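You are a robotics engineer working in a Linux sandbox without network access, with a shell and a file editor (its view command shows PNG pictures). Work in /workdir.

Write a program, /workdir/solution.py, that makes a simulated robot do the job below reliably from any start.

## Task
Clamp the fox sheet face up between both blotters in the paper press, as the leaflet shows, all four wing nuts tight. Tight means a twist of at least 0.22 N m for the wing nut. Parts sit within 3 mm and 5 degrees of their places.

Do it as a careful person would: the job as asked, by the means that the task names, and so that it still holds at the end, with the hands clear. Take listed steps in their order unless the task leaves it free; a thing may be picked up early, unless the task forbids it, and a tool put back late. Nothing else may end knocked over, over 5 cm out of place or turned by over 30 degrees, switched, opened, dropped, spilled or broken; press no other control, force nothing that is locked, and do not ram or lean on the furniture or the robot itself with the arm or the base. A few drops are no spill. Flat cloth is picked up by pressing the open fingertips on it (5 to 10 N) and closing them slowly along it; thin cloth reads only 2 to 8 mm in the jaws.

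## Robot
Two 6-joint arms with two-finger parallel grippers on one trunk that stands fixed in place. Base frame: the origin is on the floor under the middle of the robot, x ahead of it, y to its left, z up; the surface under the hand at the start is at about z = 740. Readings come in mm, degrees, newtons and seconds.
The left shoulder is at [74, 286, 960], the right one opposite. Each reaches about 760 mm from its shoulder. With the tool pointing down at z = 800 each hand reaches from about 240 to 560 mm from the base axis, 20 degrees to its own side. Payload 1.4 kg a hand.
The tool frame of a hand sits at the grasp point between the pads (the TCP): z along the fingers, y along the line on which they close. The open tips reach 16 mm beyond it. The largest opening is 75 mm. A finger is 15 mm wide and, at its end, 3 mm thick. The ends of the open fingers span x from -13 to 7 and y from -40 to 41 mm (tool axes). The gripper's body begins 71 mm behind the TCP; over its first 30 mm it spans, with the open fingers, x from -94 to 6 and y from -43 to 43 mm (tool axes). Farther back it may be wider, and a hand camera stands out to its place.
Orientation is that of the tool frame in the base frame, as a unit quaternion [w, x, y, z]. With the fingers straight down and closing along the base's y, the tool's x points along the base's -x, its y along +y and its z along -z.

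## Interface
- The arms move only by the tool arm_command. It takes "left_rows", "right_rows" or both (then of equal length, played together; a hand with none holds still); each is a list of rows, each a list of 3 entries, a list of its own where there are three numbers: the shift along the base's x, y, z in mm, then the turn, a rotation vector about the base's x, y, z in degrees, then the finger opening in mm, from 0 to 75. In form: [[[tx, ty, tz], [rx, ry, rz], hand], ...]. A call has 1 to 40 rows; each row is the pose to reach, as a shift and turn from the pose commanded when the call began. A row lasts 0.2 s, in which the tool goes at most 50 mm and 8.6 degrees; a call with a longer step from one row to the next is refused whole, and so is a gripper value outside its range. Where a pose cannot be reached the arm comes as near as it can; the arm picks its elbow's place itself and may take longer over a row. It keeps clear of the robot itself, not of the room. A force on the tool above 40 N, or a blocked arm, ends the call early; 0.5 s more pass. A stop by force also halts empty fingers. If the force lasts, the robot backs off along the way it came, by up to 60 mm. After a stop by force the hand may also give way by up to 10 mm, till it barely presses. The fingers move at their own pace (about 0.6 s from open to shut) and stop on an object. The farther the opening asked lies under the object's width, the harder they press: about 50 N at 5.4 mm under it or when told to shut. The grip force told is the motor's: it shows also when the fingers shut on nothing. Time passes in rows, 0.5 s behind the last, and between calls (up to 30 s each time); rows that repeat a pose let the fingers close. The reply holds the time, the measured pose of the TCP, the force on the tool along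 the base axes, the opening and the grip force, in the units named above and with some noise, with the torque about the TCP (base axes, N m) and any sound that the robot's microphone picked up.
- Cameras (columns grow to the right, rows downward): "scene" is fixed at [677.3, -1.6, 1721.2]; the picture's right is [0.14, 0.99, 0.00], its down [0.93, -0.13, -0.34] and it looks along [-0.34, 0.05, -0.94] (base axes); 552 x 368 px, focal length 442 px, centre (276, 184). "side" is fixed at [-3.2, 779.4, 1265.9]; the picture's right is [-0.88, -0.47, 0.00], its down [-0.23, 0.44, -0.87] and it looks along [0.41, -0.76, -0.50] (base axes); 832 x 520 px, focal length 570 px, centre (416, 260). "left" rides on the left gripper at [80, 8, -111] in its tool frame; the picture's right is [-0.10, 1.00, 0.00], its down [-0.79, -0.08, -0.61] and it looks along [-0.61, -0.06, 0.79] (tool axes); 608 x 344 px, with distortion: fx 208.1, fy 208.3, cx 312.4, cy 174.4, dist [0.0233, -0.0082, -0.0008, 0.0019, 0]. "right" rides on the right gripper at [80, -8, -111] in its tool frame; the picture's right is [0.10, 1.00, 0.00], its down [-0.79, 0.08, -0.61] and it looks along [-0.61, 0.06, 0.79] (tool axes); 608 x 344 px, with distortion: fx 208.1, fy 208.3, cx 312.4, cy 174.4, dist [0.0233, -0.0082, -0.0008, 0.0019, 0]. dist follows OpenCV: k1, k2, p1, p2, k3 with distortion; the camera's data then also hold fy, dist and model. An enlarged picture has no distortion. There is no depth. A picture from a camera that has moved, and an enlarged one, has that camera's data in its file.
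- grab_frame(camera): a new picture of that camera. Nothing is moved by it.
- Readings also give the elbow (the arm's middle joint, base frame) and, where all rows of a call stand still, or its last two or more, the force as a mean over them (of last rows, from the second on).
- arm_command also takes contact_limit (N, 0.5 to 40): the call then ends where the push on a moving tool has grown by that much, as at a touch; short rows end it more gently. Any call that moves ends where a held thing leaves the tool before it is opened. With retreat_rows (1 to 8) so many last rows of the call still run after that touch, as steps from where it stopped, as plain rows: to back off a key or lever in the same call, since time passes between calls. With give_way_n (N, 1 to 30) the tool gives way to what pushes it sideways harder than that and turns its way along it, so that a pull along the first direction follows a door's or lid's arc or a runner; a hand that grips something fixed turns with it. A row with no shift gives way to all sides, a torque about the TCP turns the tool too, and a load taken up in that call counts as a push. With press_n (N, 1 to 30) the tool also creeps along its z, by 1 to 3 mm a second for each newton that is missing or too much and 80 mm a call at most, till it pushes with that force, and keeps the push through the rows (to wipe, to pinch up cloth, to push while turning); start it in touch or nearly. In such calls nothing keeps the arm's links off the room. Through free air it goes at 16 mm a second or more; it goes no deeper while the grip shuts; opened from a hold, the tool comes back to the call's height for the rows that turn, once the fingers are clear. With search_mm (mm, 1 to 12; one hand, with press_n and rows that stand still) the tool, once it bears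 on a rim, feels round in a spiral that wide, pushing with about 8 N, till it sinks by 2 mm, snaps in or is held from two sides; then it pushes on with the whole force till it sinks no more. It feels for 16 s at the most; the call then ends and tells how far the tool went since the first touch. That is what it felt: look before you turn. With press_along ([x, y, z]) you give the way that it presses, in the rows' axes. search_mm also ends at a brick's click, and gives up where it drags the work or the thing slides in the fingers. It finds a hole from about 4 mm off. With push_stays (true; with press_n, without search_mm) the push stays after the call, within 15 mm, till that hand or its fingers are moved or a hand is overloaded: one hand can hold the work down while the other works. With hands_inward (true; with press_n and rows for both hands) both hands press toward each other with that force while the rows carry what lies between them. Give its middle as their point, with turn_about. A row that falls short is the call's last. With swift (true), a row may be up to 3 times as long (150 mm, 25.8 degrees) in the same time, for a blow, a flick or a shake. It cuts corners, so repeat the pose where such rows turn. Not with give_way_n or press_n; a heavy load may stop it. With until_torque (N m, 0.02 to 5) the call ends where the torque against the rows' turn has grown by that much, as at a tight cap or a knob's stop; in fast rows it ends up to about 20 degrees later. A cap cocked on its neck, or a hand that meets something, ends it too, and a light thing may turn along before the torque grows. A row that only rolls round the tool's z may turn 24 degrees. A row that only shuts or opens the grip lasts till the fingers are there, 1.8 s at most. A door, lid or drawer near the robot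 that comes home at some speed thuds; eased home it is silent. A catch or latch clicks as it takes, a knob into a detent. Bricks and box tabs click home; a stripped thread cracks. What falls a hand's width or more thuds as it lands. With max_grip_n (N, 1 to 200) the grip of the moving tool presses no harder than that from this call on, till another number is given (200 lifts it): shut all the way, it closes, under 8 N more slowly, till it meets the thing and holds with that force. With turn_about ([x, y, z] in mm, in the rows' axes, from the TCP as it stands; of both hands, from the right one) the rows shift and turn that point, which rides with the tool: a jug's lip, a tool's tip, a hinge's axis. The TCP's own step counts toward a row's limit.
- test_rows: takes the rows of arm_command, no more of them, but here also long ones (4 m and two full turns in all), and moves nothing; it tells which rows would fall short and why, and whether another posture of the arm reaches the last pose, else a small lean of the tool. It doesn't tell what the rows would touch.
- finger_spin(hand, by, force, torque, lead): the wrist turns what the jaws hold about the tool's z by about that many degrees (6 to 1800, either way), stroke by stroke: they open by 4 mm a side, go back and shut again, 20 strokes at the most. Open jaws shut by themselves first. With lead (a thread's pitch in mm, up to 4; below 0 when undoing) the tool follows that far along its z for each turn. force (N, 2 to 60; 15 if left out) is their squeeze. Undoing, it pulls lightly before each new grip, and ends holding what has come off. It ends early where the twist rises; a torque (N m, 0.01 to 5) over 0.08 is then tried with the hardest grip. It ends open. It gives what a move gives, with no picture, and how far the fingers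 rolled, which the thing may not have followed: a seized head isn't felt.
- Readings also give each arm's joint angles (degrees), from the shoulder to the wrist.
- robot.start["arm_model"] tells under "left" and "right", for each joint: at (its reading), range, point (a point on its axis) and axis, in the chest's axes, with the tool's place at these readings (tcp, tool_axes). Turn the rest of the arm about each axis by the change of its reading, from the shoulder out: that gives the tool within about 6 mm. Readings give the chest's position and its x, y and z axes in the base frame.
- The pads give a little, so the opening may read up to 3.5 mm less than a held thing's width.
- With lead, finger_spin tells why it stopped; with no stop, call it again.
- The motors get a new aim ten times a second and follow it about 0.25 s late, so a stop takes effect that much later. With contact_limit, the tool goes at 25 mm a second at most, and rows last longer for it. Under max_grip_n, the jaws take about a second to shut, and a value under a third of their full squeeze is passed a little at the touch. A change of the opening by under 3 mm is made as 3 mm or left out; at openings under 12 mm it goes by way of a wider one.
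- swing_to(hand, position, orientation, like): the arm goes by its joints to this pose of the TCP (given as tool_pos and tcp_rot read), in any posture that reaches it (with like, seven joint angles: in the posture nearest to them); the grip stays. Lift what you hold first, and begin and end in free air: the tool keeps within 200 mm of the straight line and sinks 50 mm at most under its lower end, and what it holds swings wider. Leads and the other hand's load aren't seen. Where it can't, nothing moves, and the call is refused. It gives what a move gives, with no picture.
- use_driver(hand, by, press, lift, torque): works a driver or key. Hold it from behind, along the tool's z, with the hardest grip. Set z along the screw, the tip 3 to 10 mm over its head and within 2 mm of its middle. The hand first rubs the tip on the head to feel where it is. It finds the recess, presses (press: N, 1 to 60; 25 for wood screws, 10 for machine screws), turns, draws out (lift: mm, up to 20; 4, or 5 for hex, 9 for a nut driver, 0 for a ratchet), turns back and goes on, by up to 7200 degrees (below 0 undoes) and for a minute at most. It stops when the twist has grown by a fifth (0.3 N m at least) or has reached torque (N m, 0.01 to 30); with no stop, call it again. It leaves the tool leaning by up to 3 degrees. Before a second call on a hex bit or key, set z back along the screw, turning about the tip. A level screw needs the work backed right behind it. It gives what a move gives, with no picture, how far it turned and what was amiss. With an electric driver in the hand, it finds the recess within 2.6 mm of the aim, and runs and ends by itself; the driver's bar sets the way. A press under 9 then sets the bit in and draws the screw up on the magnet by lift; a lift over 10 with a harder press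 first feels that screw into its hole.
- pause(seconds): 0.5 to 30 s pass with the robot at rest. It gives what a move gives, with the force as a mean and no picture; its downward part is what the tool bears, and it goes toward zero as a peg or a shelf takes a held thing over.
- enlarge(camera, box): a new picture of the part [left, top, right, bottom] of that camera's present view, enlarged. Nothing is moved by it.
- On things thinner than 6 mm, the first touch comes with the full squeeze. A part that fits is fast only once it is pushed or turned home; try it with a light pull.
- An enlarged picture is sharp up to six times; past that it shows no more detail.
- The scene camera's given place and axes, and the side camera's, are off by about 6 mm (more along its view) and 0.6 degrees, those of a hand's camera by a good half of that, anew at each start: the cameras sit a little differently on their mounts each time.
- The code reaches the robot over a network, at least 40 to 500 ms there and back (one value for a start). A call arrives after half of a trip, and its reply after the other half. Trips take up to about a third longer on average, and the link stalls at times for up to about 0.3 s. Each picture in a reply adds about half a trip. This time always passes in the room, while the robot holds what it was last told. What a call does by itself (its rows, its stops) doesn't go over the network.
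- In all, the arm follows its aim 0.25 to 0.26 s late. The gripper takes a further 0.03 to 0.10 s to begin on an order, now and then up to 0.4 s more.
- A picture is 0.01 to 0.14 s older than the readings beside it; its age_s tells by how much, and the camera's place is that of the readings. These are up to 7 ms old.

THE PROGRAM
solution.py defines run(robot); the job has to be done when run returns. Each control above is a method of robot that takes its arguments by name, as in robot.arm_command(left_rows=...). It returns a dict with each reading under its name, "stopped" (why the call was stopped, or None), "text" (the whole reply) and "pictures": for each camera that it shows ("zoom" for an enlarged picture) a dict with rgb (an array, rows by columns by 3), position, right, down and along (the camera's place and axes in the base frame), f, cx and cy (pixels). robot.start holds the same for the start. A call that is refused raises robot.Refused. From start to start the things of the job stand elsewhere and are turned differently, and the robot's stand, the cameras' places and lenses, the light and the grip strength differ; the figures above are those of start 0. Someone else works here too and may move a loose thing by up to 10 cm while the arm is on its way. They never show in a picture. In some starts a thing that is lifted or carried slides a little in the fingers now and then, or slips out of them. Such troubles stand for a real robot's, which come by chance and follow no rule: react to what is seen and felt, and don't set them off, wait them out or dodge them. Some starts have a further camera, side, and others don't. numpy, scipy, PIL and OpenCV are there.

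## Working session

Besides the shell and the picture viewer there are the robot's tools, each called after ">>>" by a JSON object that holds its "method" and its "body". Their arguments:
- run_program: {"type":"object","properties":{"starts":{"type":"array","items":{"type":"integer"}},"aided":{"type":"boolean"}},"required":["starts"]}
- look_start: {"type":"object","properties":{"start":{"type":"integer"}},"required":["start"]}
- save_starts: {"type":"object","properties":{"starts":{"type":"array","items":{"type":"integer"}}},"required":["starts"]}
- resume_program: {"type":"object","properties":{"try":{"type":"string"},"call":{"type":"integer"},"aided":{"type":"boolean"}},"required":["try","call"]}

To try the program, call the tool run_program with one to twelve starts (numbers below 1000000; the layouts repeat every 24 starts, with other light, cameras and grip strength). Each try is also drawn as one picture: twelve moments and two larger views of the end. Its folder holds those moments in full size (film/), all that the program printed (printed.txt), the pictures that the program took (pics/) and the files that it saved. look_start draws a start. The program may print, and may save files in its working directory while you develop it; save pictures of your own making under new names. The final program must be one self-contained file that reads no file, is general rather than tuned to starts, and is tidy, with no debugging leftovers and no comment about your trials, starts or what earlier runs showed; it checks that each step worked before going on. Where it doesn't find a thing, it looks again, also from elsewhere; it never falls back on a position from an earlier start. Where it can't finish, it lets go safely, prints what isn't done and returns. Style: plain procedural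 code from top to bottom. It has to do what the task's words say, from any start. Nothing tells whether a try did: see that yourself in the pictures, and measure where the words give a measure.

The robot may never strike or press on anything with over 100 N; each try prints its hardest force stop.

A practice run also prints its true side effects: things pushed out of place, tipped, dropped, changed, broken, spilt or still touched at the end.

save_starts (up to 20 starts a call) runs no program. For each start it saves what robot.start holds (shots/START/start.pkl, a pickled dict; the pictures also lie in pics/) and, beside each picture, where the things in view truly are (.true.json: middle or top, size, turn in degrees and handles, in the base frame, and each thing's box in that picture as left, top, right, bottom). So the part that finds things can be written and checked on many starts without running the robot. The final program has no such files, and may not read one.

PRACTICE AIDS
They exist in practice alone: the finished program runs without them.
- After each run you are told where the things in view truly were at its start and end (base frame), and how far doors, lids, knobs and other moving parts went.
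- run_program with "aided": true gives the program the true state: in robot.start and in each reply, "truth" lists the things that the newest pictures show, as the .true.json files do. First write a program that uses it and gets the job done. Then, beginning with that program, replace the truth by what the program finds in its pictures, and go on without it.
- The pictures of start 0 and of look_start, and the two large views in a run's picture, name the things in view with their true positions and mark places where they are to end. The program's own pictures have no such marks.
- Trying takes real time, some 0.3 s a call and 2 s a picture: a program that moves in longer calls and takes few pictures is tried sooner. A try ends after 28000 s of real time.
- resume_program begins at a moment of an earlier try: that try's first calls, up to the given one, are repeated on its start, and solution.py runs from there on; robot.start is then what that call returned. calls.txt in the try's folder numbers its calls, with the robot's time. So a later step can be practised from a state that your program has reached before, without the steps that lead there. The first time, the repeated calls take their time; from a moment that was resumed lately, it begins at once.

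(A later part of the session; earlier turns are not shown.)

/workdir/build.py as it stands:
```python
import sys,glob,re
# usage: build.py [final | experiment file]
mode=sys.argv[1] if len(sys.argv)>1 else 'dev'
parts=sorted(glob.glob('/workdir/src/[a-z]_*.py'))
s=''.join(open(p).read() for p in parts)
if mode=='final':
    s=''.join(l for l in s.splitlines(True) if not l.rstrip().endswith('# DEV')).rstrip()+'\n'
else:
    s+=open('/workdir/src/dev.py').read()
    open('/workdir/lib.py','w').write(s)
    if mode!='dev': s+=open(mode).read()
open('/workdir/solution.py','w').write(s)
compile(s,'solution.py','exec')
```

```bash
cd /workdir && cat src/j_small.py src/m_steps.py
```

```text
# ---------------------------------------------------------------- washers and nuts in the hand

# With this lean the wrist stands over the fingertips, so the arm hardly moves as they turn.
SPIN_LEAN = 11
# Leaning fingertips skid ahead as they bear down, by so many mm for each degree.
SKID = 0.08


def tipped(kind, T):
    """How far a part is tipped from the way it goes on a stud; a washer may go either way up."""
    return min(tilt_of(T), 180 - tilt_of(T)) if kind is WASHER else tilt_of(T)


def lies_flat(part):
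    return tilt_of(part.T) < 14


def underside(kind):
    return kind.middle[2] - kind.half[2]


def grip_size(part, turn=0):
    """The part's width where it is gripped, the opening of the coming fingers, and how much less they may read."""
    if turn % 180 and (part.kind is NUT or tilt_of(part.T) > 55):
        width = np.ptp(apply(part.T, np.vstack(part.kind.body)) @ grip_pose(part, turn, 0)[:3, 1])
        return width, width + 12, width - 3
    return (22, 36, 3.5) if part.kind is WASHER else (16, 30, 3.5) if lies_flat(part) else (39.5, 54, 3.5)


def grip_pose(part, turn, lean, back=0):
    """The tool round a washer, the hub of a standing nut or the wing tips of a lying one, or some mm back from it."""
    T = part.T
    if lies_flat(part):
        bottom = apply(T, underside(part.kind) * Z)
        point, yaw, level = bottom + 4 * Z, heading(T[:3, 0]), bottom[2]
    elif part.kind is WASHER:
        point, yaw, level = apply(T, 3 * T[2, 2] * Z), heading(T[:3, 2]), max(BOARD_Z, T[2, 3] - 5)
    else:
        point, yaw, body = apply(T, 12 * Z), heading(T[:3, 0]) + 90, apply(T, np.vstack(NUT.body))
        level, back = body[floor_at(body) == floor_at(point), 2].min(), back + max(0, lean) * SKID
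    return tips_round(point - back * rot(Z, yaw + turn)[:, 0], pointing_down(yaw + turn, lean), level)


def roomiest(arm, choices, opening, skip, lift=45):
    """Of the choices (tool pose, yaw), the room to spare and the yaw of the best; the wrist is rather left straight."""
    rated = []
    for T, yaw in choices:
        room = min(15, room_for(arm, T, opening, skip, lift=lift))
        rated.append((room - abs(joints_for(arm, T)[0][5]) / 200 + whim() * (room > 4), room, yaw))
    return max(rated)[1:]


def best_grip(arm, part, lean, original=None):
    """The room to spare and the turn of the best grip with this lean; a part may be a stand-in for its original."""
    turns = range(0, 360, 20) if part.kind is WASHER and lies_flat(part) else (0, 180)
    choices = [(grip_pose(part, turn, lean), turn) for turn in turns]
    return roomiest(arm, choices, grip_size(part)[1], [name_of(original or part)])


def pick_small(arm, part, turn, lean, back=0):
    """Takes a washer or a nut, unless the hand's camera shows it lying otherwise than was thought; tells which."""
    width, opening, slack = grip_size(part, turn)
    travel(arm, shifted(grip_pose(part, turn, lean, back), 42 * Z), opening)
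    if not look_at(arm, part, 18):
        return False
    above = shifted(grip_pose(part, turn, lean, back), (np.ptp(apply(part.T, np.vstack(part.kind.body))[:, 2]) + 4) * Z)
    checked(glide(arm, above))
    settle(arm, above, 1.2)
    if not look_at(arm, part, 6):
        checked(rise(arm, 25))
        return False
    T = grip_pose(part, turn, lean, back)
    bear_down(arm, T)
    log("down", between(T, tool_pose(arm)), arm.force)  # DEV
    if tool_pose(arm)[2, 3] > T[2, 3] + 4:
        raise Trouble("the fingers did not get down beside the part")
    take_hold(arm, part, width, width - 3 if back else slack)
    carry(arm, inv(T) @ part.T)
    checked(send(arm, [forward(arm, arm.q)]))
    checked(rise(arm, 35))
    return True


def in_tool_axes(arm, view):
    back = inv(tool_pose(arm))
    return altered(view, T=back @ view.T, screens=[apply(back, body) for body in view.screens])


def see_hold(arm, view):
    """Measures how the small part lies in the hand; that it has sunk or leans is believed only where it is plain."""
    view, kind = in_tool_axes(arm, view), arm.held.kind
    guesses = [shifted(arm.hold, x * X) for x in (0, 2, -2, -5)]
    hold, found = best_fit(view, kind, guesses, 2.5, [4, 0.3, 0.02, 0.05, 0.05, 3], 0.75)
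    guesses = [hold, shifted(hold, [-2, 0, 3])]
    sunk, sunk_fit = best_fit(view, kind, guesses, 2.5, [4, 0.3, 2, 0.05, 0.05, 3], max(0.7, found))
    leaning, leaning_fit = best_fit(view, kind, [sunk], 2.5, [4, 0.3, 2, 0.05, 8, 3])
    show("hold", view, hold[:3, 3], found, sunk[:3, 3], sunk_fit, between(arm.hold, leaning)[4], leaning_fit)  # DEV
    if abs(sunk[2, 3] - hold[2, 3]) > 2 and sunk_fit > found + 0.03:
        hold, found = sunk, sunk_fit
    if abs(between(hold, leaning)[4]) > 3 and leaning_fit > found + 0.1:
        hold, found = leaning, leaning_fit
    if found < 0.4:
        raise Trouble("the part is no longer in the hand as it was")
    carry(arm, hold)


# ---------------------------------------------------------------- putting parts on the studs

def new_seats():
    """For each stud, in crosswise order: the parts on it, and how far its nut has come."""
    return [SimpleNamespace(index=i, washer=None, nut=None, down=False, tight=False) for i in (0, 2, 1, 3)]


def stud_tip(seat, base=None):
    return apply(job.base if base is None else base, STUDS[seat.index] + STUD_HEIGHT * Z)


def bare_length(seat):
    return STUD_HEIGHT - stack_height(3) - PLATE_THICK - (8 if seat.washer else 0)


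def bare_stud(seat):
    """The stud as far as it shows, in axes at its tip."""
    length = bare_length(seat)
    marks = [circle(-length * Z, 11, 40) + (dark_inside,)] if seat.washer else []
    return make_kind([np.vstack([cylinder(4, -length, -1), circle(0 * Z, 3, 32)[0]])], steely, any_edge, 0.8, marks)


def on_stud(seat, yaw, lean, base=None):
    """The tool pose in which the hand holds a part that is all the way down on the stud."""
    bottom = stud_tip(seat, base) - bare_length(seat) * Z
    return tips_round(bottom + 4 * Z, pointing_down(yaw, lean), bottom[2])


def names_at(seat):
    return ["stud%d" % seat.index] + [name_of(part) for part in (seat.washer, seat.nut) if part]


def best_approach(arm, seat, lean):
    """The room to spare and the yaw with which a washer is best put on this stud."""
    yaws = heading(stud_tip(seat) - arm.root) + np.arange(-100, 101, 20)
    return roomiest(arm, [(on_stud(seat, yaw, lean), yaw) for yaw in yaws], 36, names_at(seat), 60)


def find_stud(view, seat, tip, reach):
    """The stud's tip, near the expected one; a wide search begins at several places, as the table is grey too."""
    view = altered(view, image=brightened(view.image, view.image[..., 2], 90))
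    kind, spread = bare_stud(seat), [reach, reach, 0.4, 0.01, 0.01, 0.01]
    results = [locate(view, kind, [flat(*tip)], reach, spread)]
    if results[0][1] < 0.8 and reach > 5:
        guesses = [flat(*tip + np.multiply(d, 0.7 * reach)) for d in itertools.product((0, -1, 1), (0, -1, 1), [0])]
        results.append(locate(view, kind, guesses, 0.4 * reach, spread, 9))
    elif results[0][1] < 0.8:
        results.append(best_fit(view, kind, [flat(*tip)], 1.5, spread))
    T, found = max(results, key=lambda result: result[1])
    show("stud", view, T[:3, 3] - tip, found, guess=tip)  # DEV
    if found < (0.4 if reach > 5 else 0.3):
        raise Trouble("a stud is not where it was seen")
    return T[:3, 3]


def see_stud(arm, seat, tip, reach):
    """Measures in one picture the part in the hand and the stud below it; returns the stud's tip."""
    body = np.vstack(arm.held.kind.body)
    view = hand_view(arm, np.vstack([apply(tool_pose(arm) @ arm.hold, body), tip, tip - 20 * Z]), reach + 6)
    see_hold(arm, view)
    view.screens += [apply(tool_pose(arm) @ arm.hold, piece) for piece in arm.held.kind.body]
    return find_stud(view, seat, tip, reach)


def holding_over(arm, tip, yaw, gap):
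    """The tool pose that holds the part level and its underside gap mm over the tip."""
    R = inv(arm.hold)[:3, :3]
    T = flat(*tip + (gap - underside(arm.held.kind)) * Z, yaw - heading(-R[:, 0]))
    return T @ inv(arm.hold)


def gap_over(arm, tip):
    return apply(tool_pose(arm) @ arm.hold, underside(arm.held.kind) * Z) - tip


def landing(arm, tip):
    """How far from the tip the held part comes down when the arm dips."""
    gap = gap_over(arm, tip)
    return (gap + (gap[2] + 0.5) * dip_way(arm))[:2]


def line_up(arm, seat, tip, yaw, aside):
    """Aims the held part, from just above, at the stud, guided by the hand's camera; returns the stud's tip."""
    hover = shifted(holding_over(arm, tip, yaw, 0), -7 * dip_way(arm))
    checked(glide(arm, hover, speed=10))
    for _ in range(4):
        if not 3 < gap_over(arm, tip)[2] < 11 or np.hypot(*landing(arm, tip)) > 4:
            settle(arm, shifted(holding_over(arm, tip, yaw, 0), -7 * dip_way(arm)), 3, 3)
        trim(arm, lambda: landing(arm, tip) - aside)
        tip = see_stud(arm, seat, tip, 3)
        log("lined", landing(arm, tip), gap_over(arm, tip)[2])  # DEV
        if np.hypot(*landing(arm, tip) - aside) < 0.7:
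            break
    return tip


def felt_tip(arm, tip):
    """The stud's tip at the height at which the held washer rests on it, on the camera's line of sight."""
    sight = tip - (tool_pose(arm) @ camera_mount(arm))[:3, 3]
    return tip + sight / sight[2] * np.clip(gap_over(arm, tip)[2] + 0.7, -2.5, 2.5)


def touch_downs(arm, seat, yaw):
    """Lets the held part down on the stud, again and again with a slightly other aim; yields the stud's tip."""
    travel(arm, holding_over(arm, stud_tip(seat), yaw, 28))
    tip = see_stud(arm, seat, stud_tip(seat), 18)
    for ahead, across in ((0, 0), (0, 0), (0, 0), (1.3, 0), (-1.3, 0), (0, 1.3), (0, -1.3)):
        tip = line_up(arm, seat, tip, yaw, (rot(Z, yaw) @ [ahead, across, 0])[:2])
        dip(arm, gap_over(arm, tip)[2] + 10)
        log("touch", gap_over(arm, tip), arm.force)  # DEV
        felt = felt_tip(arm, tip) if arm.held.kind is WASHER else tip
        yield tip
        checked(rise(arm, 10 - gap_over(arm, felt)[2], 5))
        tip = felt
    raise Trouble("a washer or a nut does not go on its stud")


def washer_place(seat, tip):
    return flat(*tip - (bare_length(seat) - 4) * Z)


def washer_is_on(view, seat, tip):
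    """Whether the view shows a washer lying round this stud, which had none."""
    place = washer_place(seat, tip)
    view.screens.append(apply(flat(*tip), cylinder(4.5, 4 - bare_length(seat), 0)))
    T, found = best_fit(view, WASHER, [place], 3, [2, 2, 0.05, 0.05, 0.05, 0.05])
    show("seated", view, between(place, T), found)  # DEV
    return found > 0.45 and np.linalg.norm(between(place, T)[:2]) < 4


def fit_washer(arm, seat, yaw):
    for tip in touch_downs(arm, seat, yaw):
        if gap_over(arm, tip)[2] > -4:
            push(arm, -4 * Z)
        if gap_over(arm, tip)[2] < -4:
            break
    checked(glide(arm, holding_over(arm, tip, yaw, 2 - bare_length(seat)), speed=5))
    washer = arm.held
    let_go(arm, 36)
    checked(rise(arm, 35))
    if not washer_is_on(hand_view(arm, washer_place(seat, tip)[:3, 3], 28), seat, tip):
        raise Trouble("a washer did not stay on its stud")
    washer.T, washer.state, seat.washer = washer_place(seat, stud_tip(seat)), "on", washer


# ---------------------------------------------------------------- the steps of the job

def loose(parts):
    return [part for part in parts if part.state == "loose"]


def in_the_way(target):
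    """The loose parts that the press would meet on its way to the target."""
    if np.linalg.norm(between(job.base, target)) < 1:
        return []
    return [part for part in loose(job.washers + job.nuts) if off_path(target, part.T[:3, 3]) < 16 + part.kind.half[0]]


def plan_washer(target):
    """The best way to bring a flat washer straight to a bare stud, or None; those in the press's way go first."""
    options, first = [], [name_of(part) for part in in_the_way(target)]
    for arm, lean in itertools.product(job.arms, (SPIN_LEAN, 0, 22)):
        takes = [best_grip(arm, part, lean) + (part,) for part in loose(job.washers) if lies_flat(part)]
        puts = [best_approach(arm, seat, lean) + (seat,) for seat in job.seats if not seat.washer]
        for (take_room, turn, part), (put_room, yaw, seat) in itertools.product(takes, puts):
            if take_room > 0 and put_room > 3:
                rating = min(take_room, put_room, 8) - abs(lean - SPIN_LEAN) / 6 + 20 * (name_of(part) in first)
                options.append((rating + whim(), arm, part, turn, lean, seat, yaw))
    return max(options, key=lambda o: o[0])[1:] if options else None


def bring_press():
    """Looks afresh at the press's way to its working place; clears a part off that way, or else tows the press."""
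    survey()
    target = working_place()
    if in_the_way(target):
        move_small(in_the_way(target), [], target)
    elif target is not job.base:
        tow_press(target)


def put_washers():
    for _ in range(20):
        bare = [seat for seat in job.seats if not seat.washer]
        if not bare:
            rel("blotter", "press plate", "spacer washer"); snapshot("washers")  # DEV
            return
        if not loose(job.washers):
            raise Trouble("a washer was not found")
        target = working_place()
        option = plan_washer(target)
        takers = [arm for arm in job.arms if any(best_approach(arm, seat, SPIN_LEAN)[0] > 3 for seat in bare)]
        if option:
            arm, part, turn, lean, seat, yaw = option
            log("WASHER", arm.name, part.T[:3, 3], turn, lean, seat.index, yaw)  # DEV
            if pick_small(arm, part, turn, lean):
                fit_washer(arm, seat, yaw)
        elif target is job.base or takers and (in_the_way(target) or not all(map(lies_flat, loose(job.washers)))):
            first = [name_of(part) for part in in_the_way(target)]
            washers = sorted(loose(job.washers), key=lambda washer: (name_of(washer) not in first, lies_flat(washer)))
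            move_small(washers, takers, target)
        else:
            bring_press()
    raise Trouble("the washers are not all on")


def plan_nut():
    """The best way to bring a standing nut straight to a stud that has none, or None."""
    options = []
    for seat in job.seats:
        for arm in [] if seat.nut else spinners(seat):
            for part in filter(lies_flat, loose(job.nuts)):
                room, turn = best_grip(arm, part, SPIN_LEAN)
                if room > 0:
                    rating = min(room, 6) + min(spin_room(arm, seat), 10) / 2 - part.T[1, 3] / 1000 + whim()
                    options.append((rating, arm, part, turn, seat))
    return max(options, key=lambda o: o[0])[1:] if options else None


def bring_nut(bare):
    """Starts a nut on a stud or, where none lies ready for that, moves one to where it can be taken to the bare one."""
    option = plan_nut()
    if option:
        arm, part, turn, seat = option
        log("NUT", arm.name, part.T[:3, 3], turn, seat.index)  # DEV
        if pick_small(arm, part, turn, SPIN_LEAN):
            start_nut(arm, seat)
    else:
        move_small(sorted(loose(job.nuts), key=lambda nut: -nut.T[1, 3] - 30 * whim()), spinners(bare), job.base)


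def put_nuts():
    for _ in range(30):
        target = working_place()
        started = [seat for seat in job.seats if seat.nut and not seat.down]
        bare = [seat for seat in job.seats if not seat.nut]
        if target is not job.base:
            bring_press()
        elif started:
            seat = started[0]
            run_down(min(spinners(seat), key=lambda arm: np.linalg.norm(tool_pose(arm)[:3, 3] - stud_tip(seat))), seat)
            rel("blotter", "fox sheet"); snapshot("down%d" % sum(seat.down for seat in job.seats))  # DEV
        elif not bare:
            return
        elif not loose(job.nuts):
            raise Trouble("a nut was not found")
        else:
            bring_nut(bare[0])
    raise Trouble("the nuts are not all on")


def tighten_nuts():
    """Goes round crosswise until none of the nuts gives any more at the full twist, which may turn the press too."""
    for _ in range(10):
        for arm in job.arms:
            park(arm)
        see_press(swivelled(job.base, (0, -4, -8)), 30)
        for seat in job.seats:
            if not spinners(seat):
                bring_press()
            elif not seat.tight:
                tight, went = tighten(max(spinners(seat), key=lambda arm: arm.side), seat)
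                for other in job.seats:
                    other.tight = tight and (other is seat or other.tight and went < 12)
                rel("blotter", "press plate")  # DEV
        if all(seat.tight for seat in job.seats):
            snapshot("tight")  # DEV
            return
    raise Trouble("the nuts are not all tight")


def return_press():
    for shift, turn in ((5, 3), (8, 5), (20, 10)):
        way = between(job.base, job.base if job.home is None else job.home)
        if np.linalg.norm(way[:2]) < shift and abs(way[5]) < turn:
            return
        slide_press(job.home)
    raise Trouble("the press is not back at its place")


def calibrate_arms():
    for arm in job.arms:
        if not arm.calibrated:
            calibrate(arm)
    snapshot("cal")  # DEV


# ---------------------------------------------------------------- recovery

def put_away(arm):
    """Sets a held washer or nut down on a free spot."""
    part = arm.held
    checked(rise(arm, 35))
    T = plan_setting_down(arm, part, arm.hold, righting_lean(part.kind, arm.hold)[0], [], job.base)
    if T is None:
        raise Trouble("there is no free spot for the part in the hand")
    set_down(arm, T)


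def make_safe(arm):
    """Relaxes the arm, sets down what it holds, except a sheet, and takes the hand clear."""
    part = arm.held
    arm.burden = arm.burden * Z * (not job.closed)
    note(job.robot.pause(seconds=1))
    if arm.adrift:
        regain(arm)
    send(arm, joint_rows(arm, [against_friction(arm, arm.q, arm.q)], 8))
    if any(part is sheet for sheet in job.sheets):
        checked(rise(arm, 30))
        return
    if part is job.plate and arm.gap > 12 and not job.closed:
        put_plate_back(arm)
    elif part and part is not job.plate and arm.gap > 2 and not arm.threading:
        put_away(arm)
    release(arm)


def release(arm):
    """Opens the hand where it is and takes it up where it is near anything."""
    arm.burden = 0 * Z
    let_go(arm, max(arm.opening, arm.gap + 20))
    if job.closed:
        job.plate.T, job.plate.state = plate_place(), "laid"
    if clearance(arm_balls(arm, arm.q, arm.opening)) < 25:
        rise(arm, 40)


def lower_load(arm):
    """Lowers what the hand holds until it is just over whatever is beneath."""
    for _ in range(4):
        rise(arm, -max(0, clearance(tool_balls(tool_pose(arm), arm.opening, arm.load))), 8)


def withdraw(arm):
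    """Lets go safely of anything that the hand still holds and folds the arm away."""
    for action in (make_safe, lower_load, release):
        try:
            if arm.held or arm.opening < 10:
                action(arm)
        except job.mishaps as trouble:
            print("While letting go: %s." % trouble)
    try:
        park(arm)
    except job.mishaps as trouble:
        print("The %s arm is not folded away: %s." % (arm.name, trouble))


def progress():
    fitted = sum(bool(seat.washer) + bool(seat.nut) + seat.down + seat.tight for seat in job.seats)
    return job.stacked + job.closed + fitted


def whim():
    """A random amount for rating a choice; it grows with each setback without progress, so other ways get tried."""
    return 2.5 * job.setbacks * job.chance.random() if job.setbacks and progress() <= job.reached else 0.0


def attempt(step):
    """Runs a step; after trouble it makes the hands safe, looks round anew and goes on with the step."""
    job.setbacks, job.reached = 0, progress()
    while True:
        try:
            if job.troubled:
                for arm in job.arms:
                    make_safe(arm)
                survey()
                job.troubled = False
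            return step()
        except job.mishaps as trouble:
            log("TROUBLE", step.__name__, repr(trouble), "" if isinstance(trouble, Trouble) else __import__("traceback").format_exc()); snapshot("trouble%d" % job.calls)  # DEV
            job.setbacks = 1 if progress() > job.reached else job.setbacks + 1
            job.troubled, job.reached = True, max(job.reached, progress())
            if job.setbacks == 12:
                raise Trouble(str(trouble))


def start_job(robot):
    job.robot, job.mishaps = robot, (Trouble, robot.Refused, ValueError, cv2.error)
    job.robot = Spy(robot)  # DEV
    job.arms = [make_arm("left"), make_arm("right")]
    note(robot.start)
    job.scene_pose = camera_pose(robot.start["pictures"]["scene"])
    job.sheets, job.plate = [new_part(kind, None, "racked") for kind, _, _ in SLOTS], new_part(PLATE, None)
    job.washers, job.nuts, job.seats = [], [], new_seats()
    job.base = job.home = None
    job.setbacks, job.chance = 0, np.random.default_rng(0)
    job.stacked, job.surveyed, job.closed, job.troubled = 0, False, False, False


STEPS = [(survey, "finding the parts"), (calibrate_arms, "calibrating the arms"), (stack_sheets, "laying the sheets"),
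         (lay_plate, "laying the plate"), (survey, "finding the washers and nuts"),
         (put_washers, "putting on the washers"), (put_nuts, "putting on the nuts"),
         (tighten_nuts, "tightening the nuts"), (survey, "looking at the press"),
         (return_press, "sliding the press back to its place")]


def do_steps(steps):
    for i, (step, _) in enumerate(steps):
        try:
            attempt(step)
        except Trouble as trouble:
            print("Not done: %s (%s)." % (", ".join(name for _, name in steps[i:]), trouble))
            return False
    return True


def run(robot):
    start_job(robot)
    if do_steps(STEPS):
        print("The press is loaded and its four nuts are tight.")
    for arm in job.arms:
        withdraw(arm)
```

```bash
cd /workdir && cp solution.py final_084.py && python3 build.py && df -h /workdir | tail -1
```

```text
/dev/vda        252G   32G   50G  39% /
```

>>> {"method": "run_program", "body": {"starts": [164,165,166,167,168,169,170,171,172,173,174,175]}}

```text
start 164: the program ran to its end; ended at 2272 s after 1323 calls; force stops 0; side effects: none; picture: runs/084_start164/film.png
truly, at the start (base frame, mm): press base middle [466.0, 19.0, 776.0], turned -89.0 degrees; blotter middle [483.0, -208.0, 815.0], turned 90.0 degrees; fox sheet middle [483.0, -161.0, 805.0], turned -90.0 degrees; blotter middle [483.0, -258.0, 815.0], turned 90.0 degrees; press plate middle [481.0, 369.0, 767.0], turned -177.0 degrees; spacer washer middle [274.0, 245.0, 750.0], turned 97.0 degrees; spacer washer middle [493.0, 209.0, 752.0], turned 146.0 degrees; spacer washer middle [447.0, 212.0, 752.0], turned -120.0 degrees; spacer washer middle [326.0, 214.0, 752.0], turned 162.0 degrees; wing nut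 middle [326.0, -110.0, 758.0], turned 160.0 degrees; wing nut middle [326.0, -172.0, 758.0], turned 175.0 degrees; wing nut middle [309.0, -216.0, 756.0], turned -65.0 degrees; wing nut middle [327.0, -280.0, 756.0], turned -84.0 degrees; sheet holder middle [483.0, -210.0, 762.0], turned -90.0 degrees; press drawing board middle [438.0, 50.0, 744.0], turned -90.0 degrees
truly, at the end (base frame, mm): press base middle [471.0, 19.0, 775.0], turned -90.0 degrees; blotter middle [471.0, 19.0, 770.0], turned -89.0 degrees; fox sheet middle [471.0, 18.0, 771.0], turned -93.0 degrees; blotter middle [470.0, 21.0, 773.0], turned -90.0 degrees; press plate middle [470.0, 20.0, 793.0], turned 90.0 degrees; spacer washer middle [569.0, -55.0, 791.0], turned 126.0 degrees; spacer washer middle [373.0, -56.0, 789.0], turned 96.0 degrees; spacer washer middle [568.0, 95.0, 791.0], turned -134.0 degrees; spacer washer middle [372.0, 94.0, 788.0], turned -167.0 degrees; wing nut middle [569.0, 95.0, 805.0], turned -161.0 degrees; wing nut middle [373.0, -56.0, 803.0], turned -112.0 degrees; wing nut middle [569.0, -55.0, 805.0], turned 84.0 degrees; wing nut middle [373.0, 94.0, 803.0], turned -113.0 degrees; folded shirt middle [403.0, -695.0, 771.0], turned -89.0 degrees; folded shirt middle [413.0, -691.0, 750.0], turned -91.0 degrees
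The press is loaded and its four nuts are tight.

start 165: the program ran to its end; ended at 2060 s after 1153 calls; force stops 0; side effects: none; picture: runs/084_start165/film.png
truly, at the start (base frame, mm): press base middle [558.0, 50.0, 776.0], turned -90.0 degrees; blotter middle [583.0, -208.0, 815.0], turned 90.0 degrees; fox sheet middle [583.0, -161.0, 805.0], turned -90.0 degrees; blotter middle [583.0, -258.0, 815.0], turned 90.0 degrees; press plate middle [540.0, 258.0, 767.0], turned 92.0 degrees; spacer washer middle [469.0, 450.0, 750.0], turned -118.0 degrees; spacer washer middle [396.0, 437.0, 752.0], turned 159.0 degrees; spacer washer middle [397.0, 74.0, 752.0], turned 99.0 degrees; spacer washer middle [530.0, 449.0, 750.0], turned -57.0 degrees; wing nut middle [426.0, -110.0, 758.0], turned 160.0 degrees; wing nut middle [425.0, -189.0, 756.0], turned 91.0 degrees; wing nut middle [426.0, -234.0, 758.0], turned -170.0 degrees; wing nut middle [426.0, -296.0, 758.0], turned -155.0 degrees; press drawing board middle [538.0, 50.0, 744.0], turned -90.0 degrees; sheet holder middle [583.0, -210.0, 762.0], turned -90.0 degrees
truly, at the end (base frame, mm): press base middle [563.0, 48.0, 775.0], turned -93.0 degrees; blotter middle [562.0, 48.0, 770.0], turned -94.0 degrees; fox sheet middle [563.0, 48.0, 771.0], turned -91.0 degrees; blotter middle [562.0, 48.0, 773.0], turned -91.0 degrees; press plate middle [562.0, 48.0, 793.0], turned 87.0 degrees; spacer washer middle [663.0, 119.0, 791.0], turned 165.0 degrees; spacer washer middle [461.0, -21.0, 789.0], turned 71.0 degrees; spacer washer middle [468.0, 127.0, 789.0], turned -159.0 degrees; spacer washer middle [657.0, -32.0, 791.0], turned -175.0 degrees; wing nut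 middle [664.0, 119.0, 805.0], turned -143.0 degrees; wing nut middle [468.0, 128.0, 803.0], turned -115.0 degrees; wing nut middle [461.0, -22.0, 803.0], turned -129.0 degrees; wing nut middle [657.0, -31.0, 805.0], turned -119.0 degrees
The press is loaded and its four nuts are tight.

start 166: the program ran to its end; ended at 1718 s after 997 calls; force stops 0; side effects: none; picture: runs/084_start166/film.png
truly, at the start (base frame, mm): press base middle [433.0, 144.0, 776.0], turned 179.0 degrees; blotter middle [483.0, -108.0, 815.0], turned 90.0 degrees; fox sheet middle [483.0, -61.0, 805.0], turned -90.0 degrees; blotter middle [483.0, -158.0, 815.0], turned 90.0 degrees; press plate middle [498.0, 431.0, 767.0], turned -170.0 degrees; spacer washer middle [325.0, 481.0, 752.0], turned -121.0 degrees; spacer washer middle [351.0, 336.0, 752.0], turned 56.0 degrees; spacer washer middle [300.0, 223.0, 752.0], turned -87.0 degrees; spacer washer middle [274.0, 388.0, 750.0], turned 90.0 degrees; wing nut middle [334.0, -38.0, 756.0], turned -6.0 degrees; wing nut middle [326.0, -72.0, 758.0], turned 175.0 degrees; wing nut middle [326.0, -134.0, 758.0], turned -170.0 degrees; wing nut middle [326.0, -180.0, 756.0], turned -162.0 degrees; folded shirt middle [403.0, -595.0, 771.0], turned -89.0 degrees; press drawing board middle [438.0, 150.0, 744.0], turned -90.0 degrees; folded shirt middle [413.0, -590.0, 750.0], turned -91.0 degrees
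truly, at the end (base frame, mm): press base middle [434.0, 147.0, 776.0], turned 179.0 degrees; blotter middle [434.0, 146.0, 771.0], turned -179.0 degrees; fox sheet middle [434.0, 147.0, 772.0], turned 179.0 degrees; blotter middle [434.0, 147.0, 774.0], turned -180.0 degrees; press plate middle [434.0, 147.0, 794.0], turned 0.0 degrees; spacer washer middle [510.0, 244.0, 791.0], turned -165.0 degrees; spacer washer middle [359.0, 50.0, 791.0], turned 25.0 degrees; spacer washer middle [361.0, 245.0, 791.0], turned 38.0 degrees; spacer washer middle [508.0, 48.0, 791.0], turned 84.0 degrees; wing nut middle [358.0, 49.0, 805.0], turned 15.0 degrees; wing nut middle [508.0, 48.0, 805.0], turned -145.0 degrees; wing nut middle [360.0, 245.0, 805.0], turned -120.0 degrees; wing nut middle [510.0, 244.0, 805.0], turned -124.0 degrees; folded shirt middle [403.0, -595.0, 771.0], turned -89.0 degrees
The press is loaded and its four nuts are tight.

start 167: the program ran to its end; ended at 2558 s after 1630 calls; force stops 0; side effects: none; picture: runs/084_start167/film.png
truly, at the start (base frame, mm): press base middle [532.0, 166.0, 776.0], turned 75.0 degrees; blotter middle [583.0, -108.0, 815.0], turned 90.0 degrees; fox sheet middle [583.0, -61.0, 805.0], turned -90.0 degrees; blotter middle [583.0, -158.0, 815.0], turned 90.0 degrees; press plate middle [573.0, 405.0, 767.0], turned -90.0 degrees; spacer washer middle [392.0, 496.0, 752.0], turned 5.0 degrees; spacer washer middle [461.0, 531.0, 752.0], turned -157.0 degrees; spacer washer middle [405.0, 366.0, 752.0], turned -55.0 degrees; spacer washer middle [417.0, 419.0, 752.0], turned 179.0 degrees; wing nut middle [426.0, -10.0, 758.0], turned 160.0 degrees; wing nut middle [426.0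, -72.0, 758.0], turned 175.0 degrees; wing nut middle [426.0, -134.0, 758.0], turned -170.0 degrees; wing nut middle [442.0, -212.0, 756.0], turned 35.0 degrees; sheet holder middle [583.0, -110.0, 762.0], turned -90.0 degrees; press drawing board middle [538.0, 150.0, 744.0], turned -90.0 degrees
truly, at the end (base frame, mm): press base middle [530.0, 165.0, 775.0], turned 75.0 degrees; blotter middle [530.0, 166.0, 770.0], turned -105.0 degrees; fox sheet middle [530.0, 166.0, 771.0], turned -106.0 degrees; blotter middle [529.0, 165.0, 773.0], turned -104.0 degrees; press plate middle [528.0, 165.0, 793.0], turned -105.0 degrees; spacer washer middle [644.0, 212.0, 791.0], turned -43.0 degrees; spacer washer middle [603.0, 67.0, 791.0], turned 139.0 degrees; spacer washer middle [415.0, 119.0, 788.0], turned -101.0 degrees; spacer washer middle [454.0, 263.0, 788.0], turned 144.0 degrees; wing nut middle [415.0, 119.0, 802.0], turned -147.0 degrees; wing nut middle [644.0, 212.0, 805.0], turned -127.0 degrees; wing nut middle [455.0, 264.0, 803.0], turned -136.0 degrees; wing nut middle [604.0, 67.0, 805.0], turned 38.0 degrees
The press is loaded and its four nuts are tight.

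start 168: the program ran to its end; ended at 3255 s after 1903 calls; force stops 0; side effects: none; picture: runs/084_start168/film.png
truly, at the start (base frame, mm): press base middle [503.0, 34.0, 776.0], turned -87.0 degrees; blotter middle [483.0, -158.0, 815.0], turned 90.0 degrees; fox sheet middle [483.0, -111.0, 805.0], turned -90.0 degrees; blotter middle [483.0, -208.0, 815.0], turned 90.0 degrees; press plate middle [469.0, 273.0, 767.0], turned -3.0 degrees; spacer washer middle [349.0, 74.0, 752.0], turned 48.0 degrees; spacer washer middle [344.0, 22.0, 752.0], turned -143.0 degrees; spacer washer middle [281.0, 168.0, 752.0], turned 123.0 degrees; spacer washer middle [295.0, 432.0, 752.0], turned 133.0 degrees; wing nut middle [342.0, -73.0, 756.0], turned 87.0 degrees; wing nut middle [326.0, -122.0, 758.0], turned 175.0 degrees; wing nut middle [326.0, -184.0, 758.0], turned -170.0 degrees; wing nut middle [326.0, -246.0, 758.0], turned -155.0 degrees; press drawing board middle [438.0, 100.0, 744.0], turned -90.0 degrees; sheet holder middle [483.0, -160.0, 762.0], turned -90.0 degrees
truly, at the end (base frame, mm): press base middle [504.0, 33.0, 776.0], turned -87.0 degrees; blotter middle [505.0, 33.0, 771.0], turned -88.0 degrees; fox sheet middle [504.0, 33.0, 772.0], turned -86.0 degrees; blotter middle [505.0, 32.0, 774.0], turned -87.0 degrees; press plate middle [504.0, 32.0, 794.0], turned -87.0 degrees; spacer washer middle [598.0, 112.0, 791.0], turned 26.0 degrees; spacer washer middle [403.0, 102.0, 791.0], turned -39.0 degrees; spacer washer middle [411.0, -48.0, 791.0], turned 151.0 degrees; spacer washer middle [606.0, -38.0, 791.0], turned 50.0 degrees; wing nut middle [402.0, 102.0, 805.0], turned 37.0 degrees; wing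 nut middle [597.0, 113.0, 805.0], turned -105.0 degrees; wing nut middle [606.0, -37.0, 805.0], turned -119.0 degrees; wing nut middle [410.0, -48.0, 805.0], turned -89.0 degrees; folded shirt middle [403.0, -645.0, 771.0], turned -89.0 degrees
A part shifted in the fingers as it was set down.
The press is loaded and its four nuts are tight.

start 169: the program ran to its end; ended at 1853 s after 1094 calls; force stops 0; side effects: none; picture: runs/084_start169/film.png
truly, at the start (base frame, mm): press base middle [508.0, 200.0, 776.0], turned -90.0 degrees; blotter middle [533.0, -58.0, 815.0], turned 90.0 degrees; fox sheet middle [533.0, -11.0, 805.0], turned -90.0 degrees; blotter middle [533.0, -108.0, 815.0], turned 90.0 degrees; press plate middle [523.0, 455.0, 767.0], turned -90.0 degrees; spacer washer middle [474.0, 327.0, 752.0], turned 33.0 degrees; spacer washer middle [334.0, 592.0, 752.0], turned -153.0 degrees; spacer washer middle [394.0, 600.0, 749.0], turned 162.0 degrees; spacer washer middle [375.0, 382.0, 752.0], turned -24.0 degrees; wing nut middle [376.0, 40.0, 758.0], turned 160.0 degrees; wing nut middle [370.0, 0.0, 756.0], turned 20.0 degrees; wing nut middle [376.0, -84.0, 758.0], turned -170.0 degrees; wing nut middle [387.0, -160.0, 756.0], turned 90.0 degrees; folded shirt middle [453.0, -545.0, 771.0], turned -89.0 degrees; folded shirt middle [463.0, -540.0, 750.0], turned -91.0 degrees; press drawing board middle [488.0, 200.0, 744.0], turned -90.0 degrees
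truly, at the end (base frame, mm): press base middle [509.0, 200.0, 776.0], turned -90.0 degrees; blotter middle [508.0, 200.0, 771.0], turned -91.0 degrees; fox sheet middle [509.0, 198.0, 772.0], turned -92.0 degrees; blotter middle [509.0, 199.0, 774.0], turned -91.0 degrees; press plate middle [508.0, 200.0, 794.0], turned -90.0 degrees; spacer washer middle [410.0, 125.0, 791.0], turned -77.0 degrees; spacer washer middle [412.0, 275.0, 791.0], turned 153.0 degrees; spacer washer middle [606.0, 124.0, 791.0], turned 52.0 degrees; spacer washer middle [607.0, 274.0, 791.0], turned -171.0 degrees; wing nut middle [411.0, 125.0, 805.0], turned -114.0 degrees; wing nut middle [411.0, 275.0, 805.0], turned 8.0 degrees; wing nut middle [607.0, 274.0, 805.0], turned -142.0 degrees; wing nut middle [607.0, 124.0, 805.0], turned -124.0 degrees
The press is loaded and its four nuts are tight.

start 170: the program ran to its end; ended at 1973 s after 1174 calls; force stops 0; side effects: none; picture: runs/084_start170/film.png
truly, at the start (base frame, mm): press base middle [508.0, 200.0, 776.0], turned -90.0 degrees; blotter middle [533.0, -58.0, 815.0], turned 90.0 degrees; fox sheet middle [533.0, -11.0, 805.0], turned -90.0 degrees; blotter middle [533.0, -108.0, 815.0], turned 90.0 degrees; press plate middle [539.0, 542.0, 767.0], turned 0.0 degrees; spacer washer middle [341.0, 211.0, 752.0], turned 87.0 degrees; spacer washer middle [355.0, 321.0, 752.0], turned -81.0 degrees; spacer washer middle [375.0, 427.0, 752.0], turned 71.0 degrees; spacer washer middle [332.0, 544.0, 752.0], turned -70.0 degrees; wing nut middle [377.0, 20.0, 756.0], turned 148.0 degrees; wing nut middle [376.0, -22.0, 758.0], turned 175.0 degrees; wing nut middle [369.0, -100.0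, 756.0], turned 14.0 degrees; wing nut middle [376.0, -146.0, 758.0], turned -155.0 degrees; folded shirt middle [453.0, -545.0, 771.0], turned -89.0 degrees; press drawing board middle [488.0, 200.0, 744.0], turned -90.0 degrees; folded shirt middle [463.0, -540.0, 750.0], turned -91.0 degrees
truly, at the end (base frame, mm): press base middle [509.0, 206.0, 775.0], turned -91.0 degrees; blotter middle [508.0, 206.0, 770.0], turned -92.0 degrees; fox sheet middle [509.0, 204.0, 771.0], turned -92.0 degrees; blotter middle [508.0, 207.0, 773.0], turned -92.0 degrees; press plate middle [509.0, 206.0, 793.0], turned -91.0 degrees; spacer washer middle [410.0, 132.0, 789.0], turned 61.0 degrees; spacer washer middle [412.0, 282.0, 789.0], turned -51.0 degrees; spacer washer middle [606.0, 130.0, 791.0], turned 32.0 degrees; spacer washer middle [608.0, 279.0, 791.0], turned -106.0 degrees; wing nut middle [409.0, 132.0, 803.0], turned -145.0 degrees; wing nut middle [608.0, 279.0, 805.0], turned -110.0 degrees; wing nut middle [412.0, 282.0, 803.0], turned 47.0 degrees; wing nut middle [605.0, 129.0, 805.0], turned 53.0 degrees; folded shirt middle [453.0, -545.0, 771.0], turned -89.0 degrees
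The press is loaded and its four nuts are tight.

start 171: the program ran to its end; ended at 1942 s after 1146 calls; force stops 0; side effects: none; picture: runs/084_start171/film.png
truly, at the start (base frame, mm): press base middle [558.0, 150.0, 776.0], turned -90.0 degrees; blotter middle [583.0, -108.0, 815.0], turned 90.0 degrees; fox sheet middle [583.0, -61.0, 805.0], turned -90.0 degrees; blotter middle [583.0, -158.0, 815.0], turned 90.0 degrees; press plate middle [597.0, 409.0, 767.0], turned -86.0 degrees; spacer washer middle [384.0, 523.0, 752.0], turned -89.0 degrees; spacer washer middle [381.0, 188.0, 752.0], turned 137.0 degrees; spacer washer middle [374.0, 273.0, 750.0], turned 17.0 degrees; spacer washer middle [536.0, 539.0, 752.0], turned 101.0 degrees; wing nut middle [426.0, -10.0, 758.0], turned 160.0 degrees; wing nut middle [438.0, -86.0, 756.0], turned 70.0 degrees; wing nut middle [441.0, -143.0, 756.0], turned -55.0 degrees; wing nut middle [426.0, -196.0, 758.0], turned -155.0 degrees; press drawing board middle [538.0, 150.0, 744.0], turned -90.0 degrees; sheet holder middle [583.0, -110.0, 762.0], turned -90.0 degrees
truly, at the end (base frame, mm): press base middle [563.0, 152.0, 775.0], turned -92.0 degrees; blotter middle [563.0, 151.0, 770.0], turned -93.0 degrees; fox sheet middle [562.0, 150.0, 771.0], turned -93.0 degrees; blotter middle [562.0, 152.0, 773.0], turned -93.0 degrees; press plate middle [562.0, 152.0, 793.0], turned -92.0 degrees; spacer washer middle [466.0, 230.0, 789.0], turned -131.0 degrees; spacer washer middle [462.0, 81.0, 789.0], turned 128.0 degrees; spacer washer middle [662.0, 224.0, 791.0], turned 19.0 degrees; spacer washer middle [657.0, 74.0, 791.0], turned 56.0 degrees; wing nut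 middle [662.0, 224.0, 805.0], turned -139.0 degrees; wing nut middle [462.0, 80.0, 803.0], turned -140.0 degrees; wing nut middle [466.0, 230.0, 803.0], turned 37.0 degrees; wing nut middle [658.0, 74.0, 805.0], turned -135.0 degrees
The press is loaded and its four nuts are tight.

start 172: the program ran to its end; ended at 2067 s after 1245 calls; force stops 0; side effects: none; picture: runs/084_start172/film.png
truly, at the start (base frame, mm): press base middle [508.0, 150.0, 776.0], turned -90.0 degrees; blotter middle [533.0, -108.0, 815.0], turned 90.0 degrees; fox sheet middle [533.0, -61.0, 805.0], turned -90.0 degrees; blotter middle [533.0, -158.0, 815.0], turned 90.0 degrees; press plate middle [533.0, 407.0, 767.0], turned 83.0 degrees; spacer washer middle [339.0, 289.0, 752.0], turned -62.0 degrees; spacer washer middle [377.0, 518.0, 752.0], turned 159.0 degrees; spacer washer middle [324.0, 164.0, 750.0], turned -43.0 degrees; spacer washer middle [608.0, 272.0, 752.0], turned 99.0 degrees; wing nut middle [376.0, -10.0, 758.0], turned 160.0 degrees; wing nut middle [376.0, -72.0, 758.0], turned 175.0 degrees; wing nut middle [376.0, -134.0, 758.0], turned -170.0 degrees; wing nut middle [376.0, -196.0, 758.0], turned -155.0 degrees; press drawing board middle [488.0, 150.0, 744.0], turned -90.0 degrees; sheet holder middle [533.0, -110.0, 762.0], turned -90.0 degrees
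truly, at the end (base frame, mm): press base middle [512.0, 152.0, 775.0], turned -90.0 degrees; blotter middle [512.0, 152.0, 770.0], turned -91.0 degrees; fox sheet middle [513.0, 151.0, 771.0], turned -91.0 degrees; blotter middle [512.0, 154.0, 773.0], turned -89.0 degrees; press plate middle [512.0, 153.0, 793.0], turned 89.0 degrees; spacer washer middle [413.0, 78.0, 789.0], turned -101.0 degrees; spacer washer middle [415.0, 228.0, 789.0], turned 97.0 degrees; spacer washer middle [610.0, 226.0, 791.0], turned -41.0 degrees; spacer washer middle [609.0, 76.0, 791.0], turned -36.0 degrees; wing nut middle [609.0, 76.0, 805.0], turned -142.0 degrees; wing nut middle [611.0, 226.0, 805.0], turned -125.0 degrees; wing nut middle [413.0, 78.0, 803.0], turned -166.0 degrees; wing nut middle [415.0, 228.0, 803.0], turned -152.0 degrees
The press is loaded and its four nuts are tight.

start 173: the program ran to its end; ended at 2247 s after 1393 calls; force stops 0; side effects: none; picture: runs/084_start173/film.png
truly, at the start (base frame, mm): press base middle [560.0, 167.0, 776.0], turned -91.0 degrees; blotter middle [583.0, -58.0, 815.0], turned 90.0 degrees; fox sheet middle [583.0, -11.0, 805.0], turned -90.0 degrees; blotter middle [583.0, -108.0, 815.0], turned 90.0 degrees; press plate middle [584.0, 480.0, 767.0], turned -96.0 degrees; spacer washer middle [385.0, 338.0, 752.0], turned 45.0 degrees; spacer washer middle [393.0, 550.0, 752.0], turned -98.0 degrees; spacer washer middle [392.0, 230.0, 752.0], turned 52.0 degrees; spacer washer middle [422.0, 598.0, 750.0], turned 114.0 degrees; wing nut middle [426.0, 40.0, 758.0], turned 160.0 degrees; wing nut middle [426.0, -22.0, 758.0], turned 175.0 degrees; wing nut middle [426.0, -84.0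, 758.0], turned -170.0 degrees; wing nut middle [426.0, -146.0, 758.0], turned -155.0 degrees; folded shirt middle [503.0, -545.0, 771.0], turned -89.0 degrees; folded shirt middle [513.0, -541.0, 750.0], turned -91.0 degrees; press drawing board middle [538.0, 200.0, 744.0], turned -90.0 degrees
truly, at the end (base frame, mm): press base middle [562.0, 163.0, 775.0], turned -91.0 degrees; blotter middle [562.0, 162.0, 770.0], turned 89.0 degrees; fox sheet middle [562.0, 165.0, 771.0], turned -93.0 degrees; blotter middle [560.0, 165.0, 773.0], turned -95.0 degrees; press plate middle [561.0, 163.0, 793.0], turned -91.0 degrees; spacer washer middle [465.0, 241.0, 789.0], turned 41.0 degrees; spacer washer middle [661.0, 236.0, 791.0], turned -129.0 degrees; spacer washer middle [462.0, 91.0, 789.0], turned 133.0 degrees; spacer washer middle [658.0, 87.0, 791.0], turned -32.0 degrees; wing nut middle [461.0, 91.0, 803.0], turned -143.0 degrees; wing nut middle [661.0, 236.0, 805.0], turned -141.0 degrees; wing nut middle [465.0, 241.0, 803.0], turned -133.0 degrees; wing nut middle [657.0, 86.0, 805.0], turned -147.0 degrees
The press is loaded and its four nuts are tight.

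start 174: the program ran to its end; ended at 2018 s after 1141 calls; force stops 0; side effects: none; picture: runs/084_start174/film.png
truly, at the start (base frame, mm): press base middle [508.0, 0.0, 776.0], turned -90.0 degrees; blotter middle [533.0, -258.0, 815.0], turned 90.0 degrees; fox sheet middle [533.0, -211.0, 805.0], turned -90.0 degrees; blotter middle [533.0, -308.0, 815.0], turned 90.0 degrees; press plate middle [523.0, 255.0, 767.0], turned -90.0 degrees; spacer washer middle [344.0, 128.0, 752.0], turned 7.0 degrees; spacer washer middle [440.0, 132.0, 752.0], turned 25.0 degrees; spacer washer middle [504.0, 379.0, 752.0], turned -63.0 degrees; spacer washer middle [360.0, 392.0, 752.0], turned -139.0 degrees; wing nut middle [394.0, -150.0, 756.0], turned -165.0 degrees; wing nut middle [376.0, -222.0, 758.0], turned 175.0 degrees; wing nut middle [376.0, -284.0, 758.0], turned -170.0 degrees; wing nut middle [376.0, -346.0, 758.0], turned -155.0 degrees; sheet holder middle [533.0, -260.0, 762.0], turned -90.0 degrees; press drawing board middle [488.0, 0.0, 744.0], turned -90.0 degrees
truly, at the end (base frame, mm): press base middle [514.0, -1.0, 775.0], turned -93.0 degrees; blotter middle [515.0, -1.0, 770.0], turned -92.0 degrees; fox sheet middle [514.0, -3.0, 771.0], turned -93.0 degrees; blotter middle [513.0, -2.0, 773.0], turned -92.0 degrees; press plate middle [514.0, -2.0, 793.0], turned -92.0 degrees; spacer washer middle [420.0, 77.0, 789.0], turned 0.0 degrees; spacer washer middle [412.0, -72.0, 789.0], turned -97.0 degrees; spacer washer middle [609.0, -80.0, 791.0], turned -82.0 degrees; spacer washer middle [615.0, 68.0, 791.0], turned 51.0 degrees; wing nut middle [615.0, 69.0, 805.0], turned -114.0 degrees; wing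 nut middle [420.0, 78.0, 803.0], turned 58.0 degrees; wing nut middle [608.0, -81.0, 805.0], turned 40.0 degrees; wing nut middle [413.0, -72.0, 803.0], turned -32.0 degrees
The press is loaded and its four nuts are tight.

start 175: the program ran to its end; ended at 2047 s after 1253 calls; force stops 0; side effects: none; picture: runs/084_start175/film.png
truly, at the start (base frame, mm): press base middle [508.0, 100.0, 776.0], turned -90.0 degrees; blotter middle [533.0, -158.0, 815.0], turned 90.0 degrees; fox sheet middle [533.0, -111.0, 805.0], turned -90.0 degrees; blotter middle [533.0, -208.0, 815.0], turned 90.0 degrees; press plate middle [523.0, 355.0, 767.0], turned -90.0 degrees; spacer washer middle [374.0, 312.0, 752.0], turned 1.0 degrees; spacer washer middle [324.0, 112.0, 750.0], turned 152.0 degrees; spacer washer middle [345.0, 413.0, 752.0], turned -150.0 degrees; spacer washer middle [440.0, 502.0, 749.0], turned 115.0 degrees; wing nut middle [376.0, -60.0, 758.0], turned 160.0 degrees; wing nut middle [376.0, -122.0, 758.0], turned 175.0 degrees; wing nut middle [365.0, -194.0, 756.0], turned -120.0 degrees; wing nut middle [364.0, -241.0, 756.0], turned -21.0 degrees; press drawing board middle [488.0, 100.0, 744.0], turned -90.0 degrees; sheet holder middle [533.0, -160.0, 762.0], turned -90.0 degrees
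truly, at the end (base frame, mm): press base middle [510.0, 102.0, 775.0], turned -91.0 degrees; blotter middle [510.0, 101.0, 770.0], turned -91.0 degrees; fox sheet middle [510.0, 101.0, 771.0], turned -90.0 degrees; blotter middle [510.0, 102.0, 773.0], turned -90.0 degrees; press plate middle [509.0, 102.0, 793.0], turned -90.0 degrees; spacer washer middle [412.0, 178.0, 788.0], turned 116.0 degrees; spacer washer middle [608.0, 175.0, 791.0], turned -169.0 degrees; spacer washer middle [411.0, 28.0, 788.0], turned 159.0 degrees; spacer washer middle [606.0, 25.0, 791.0], turned 1.0 degrees; wing nut middle [608.0, 176.0, 805.0], turned -123.0 degrees; wing nut middle [411.0, 28.0, 803.0], turned -53.0 degrees; wing nut middle [412.0, 178.0, 803.0], turned 69.0 degrees; wing nut middle [607.0, 26.0, 805.0], turned 51.0 degrees
The press is loaded and its four nuts are tight.
```

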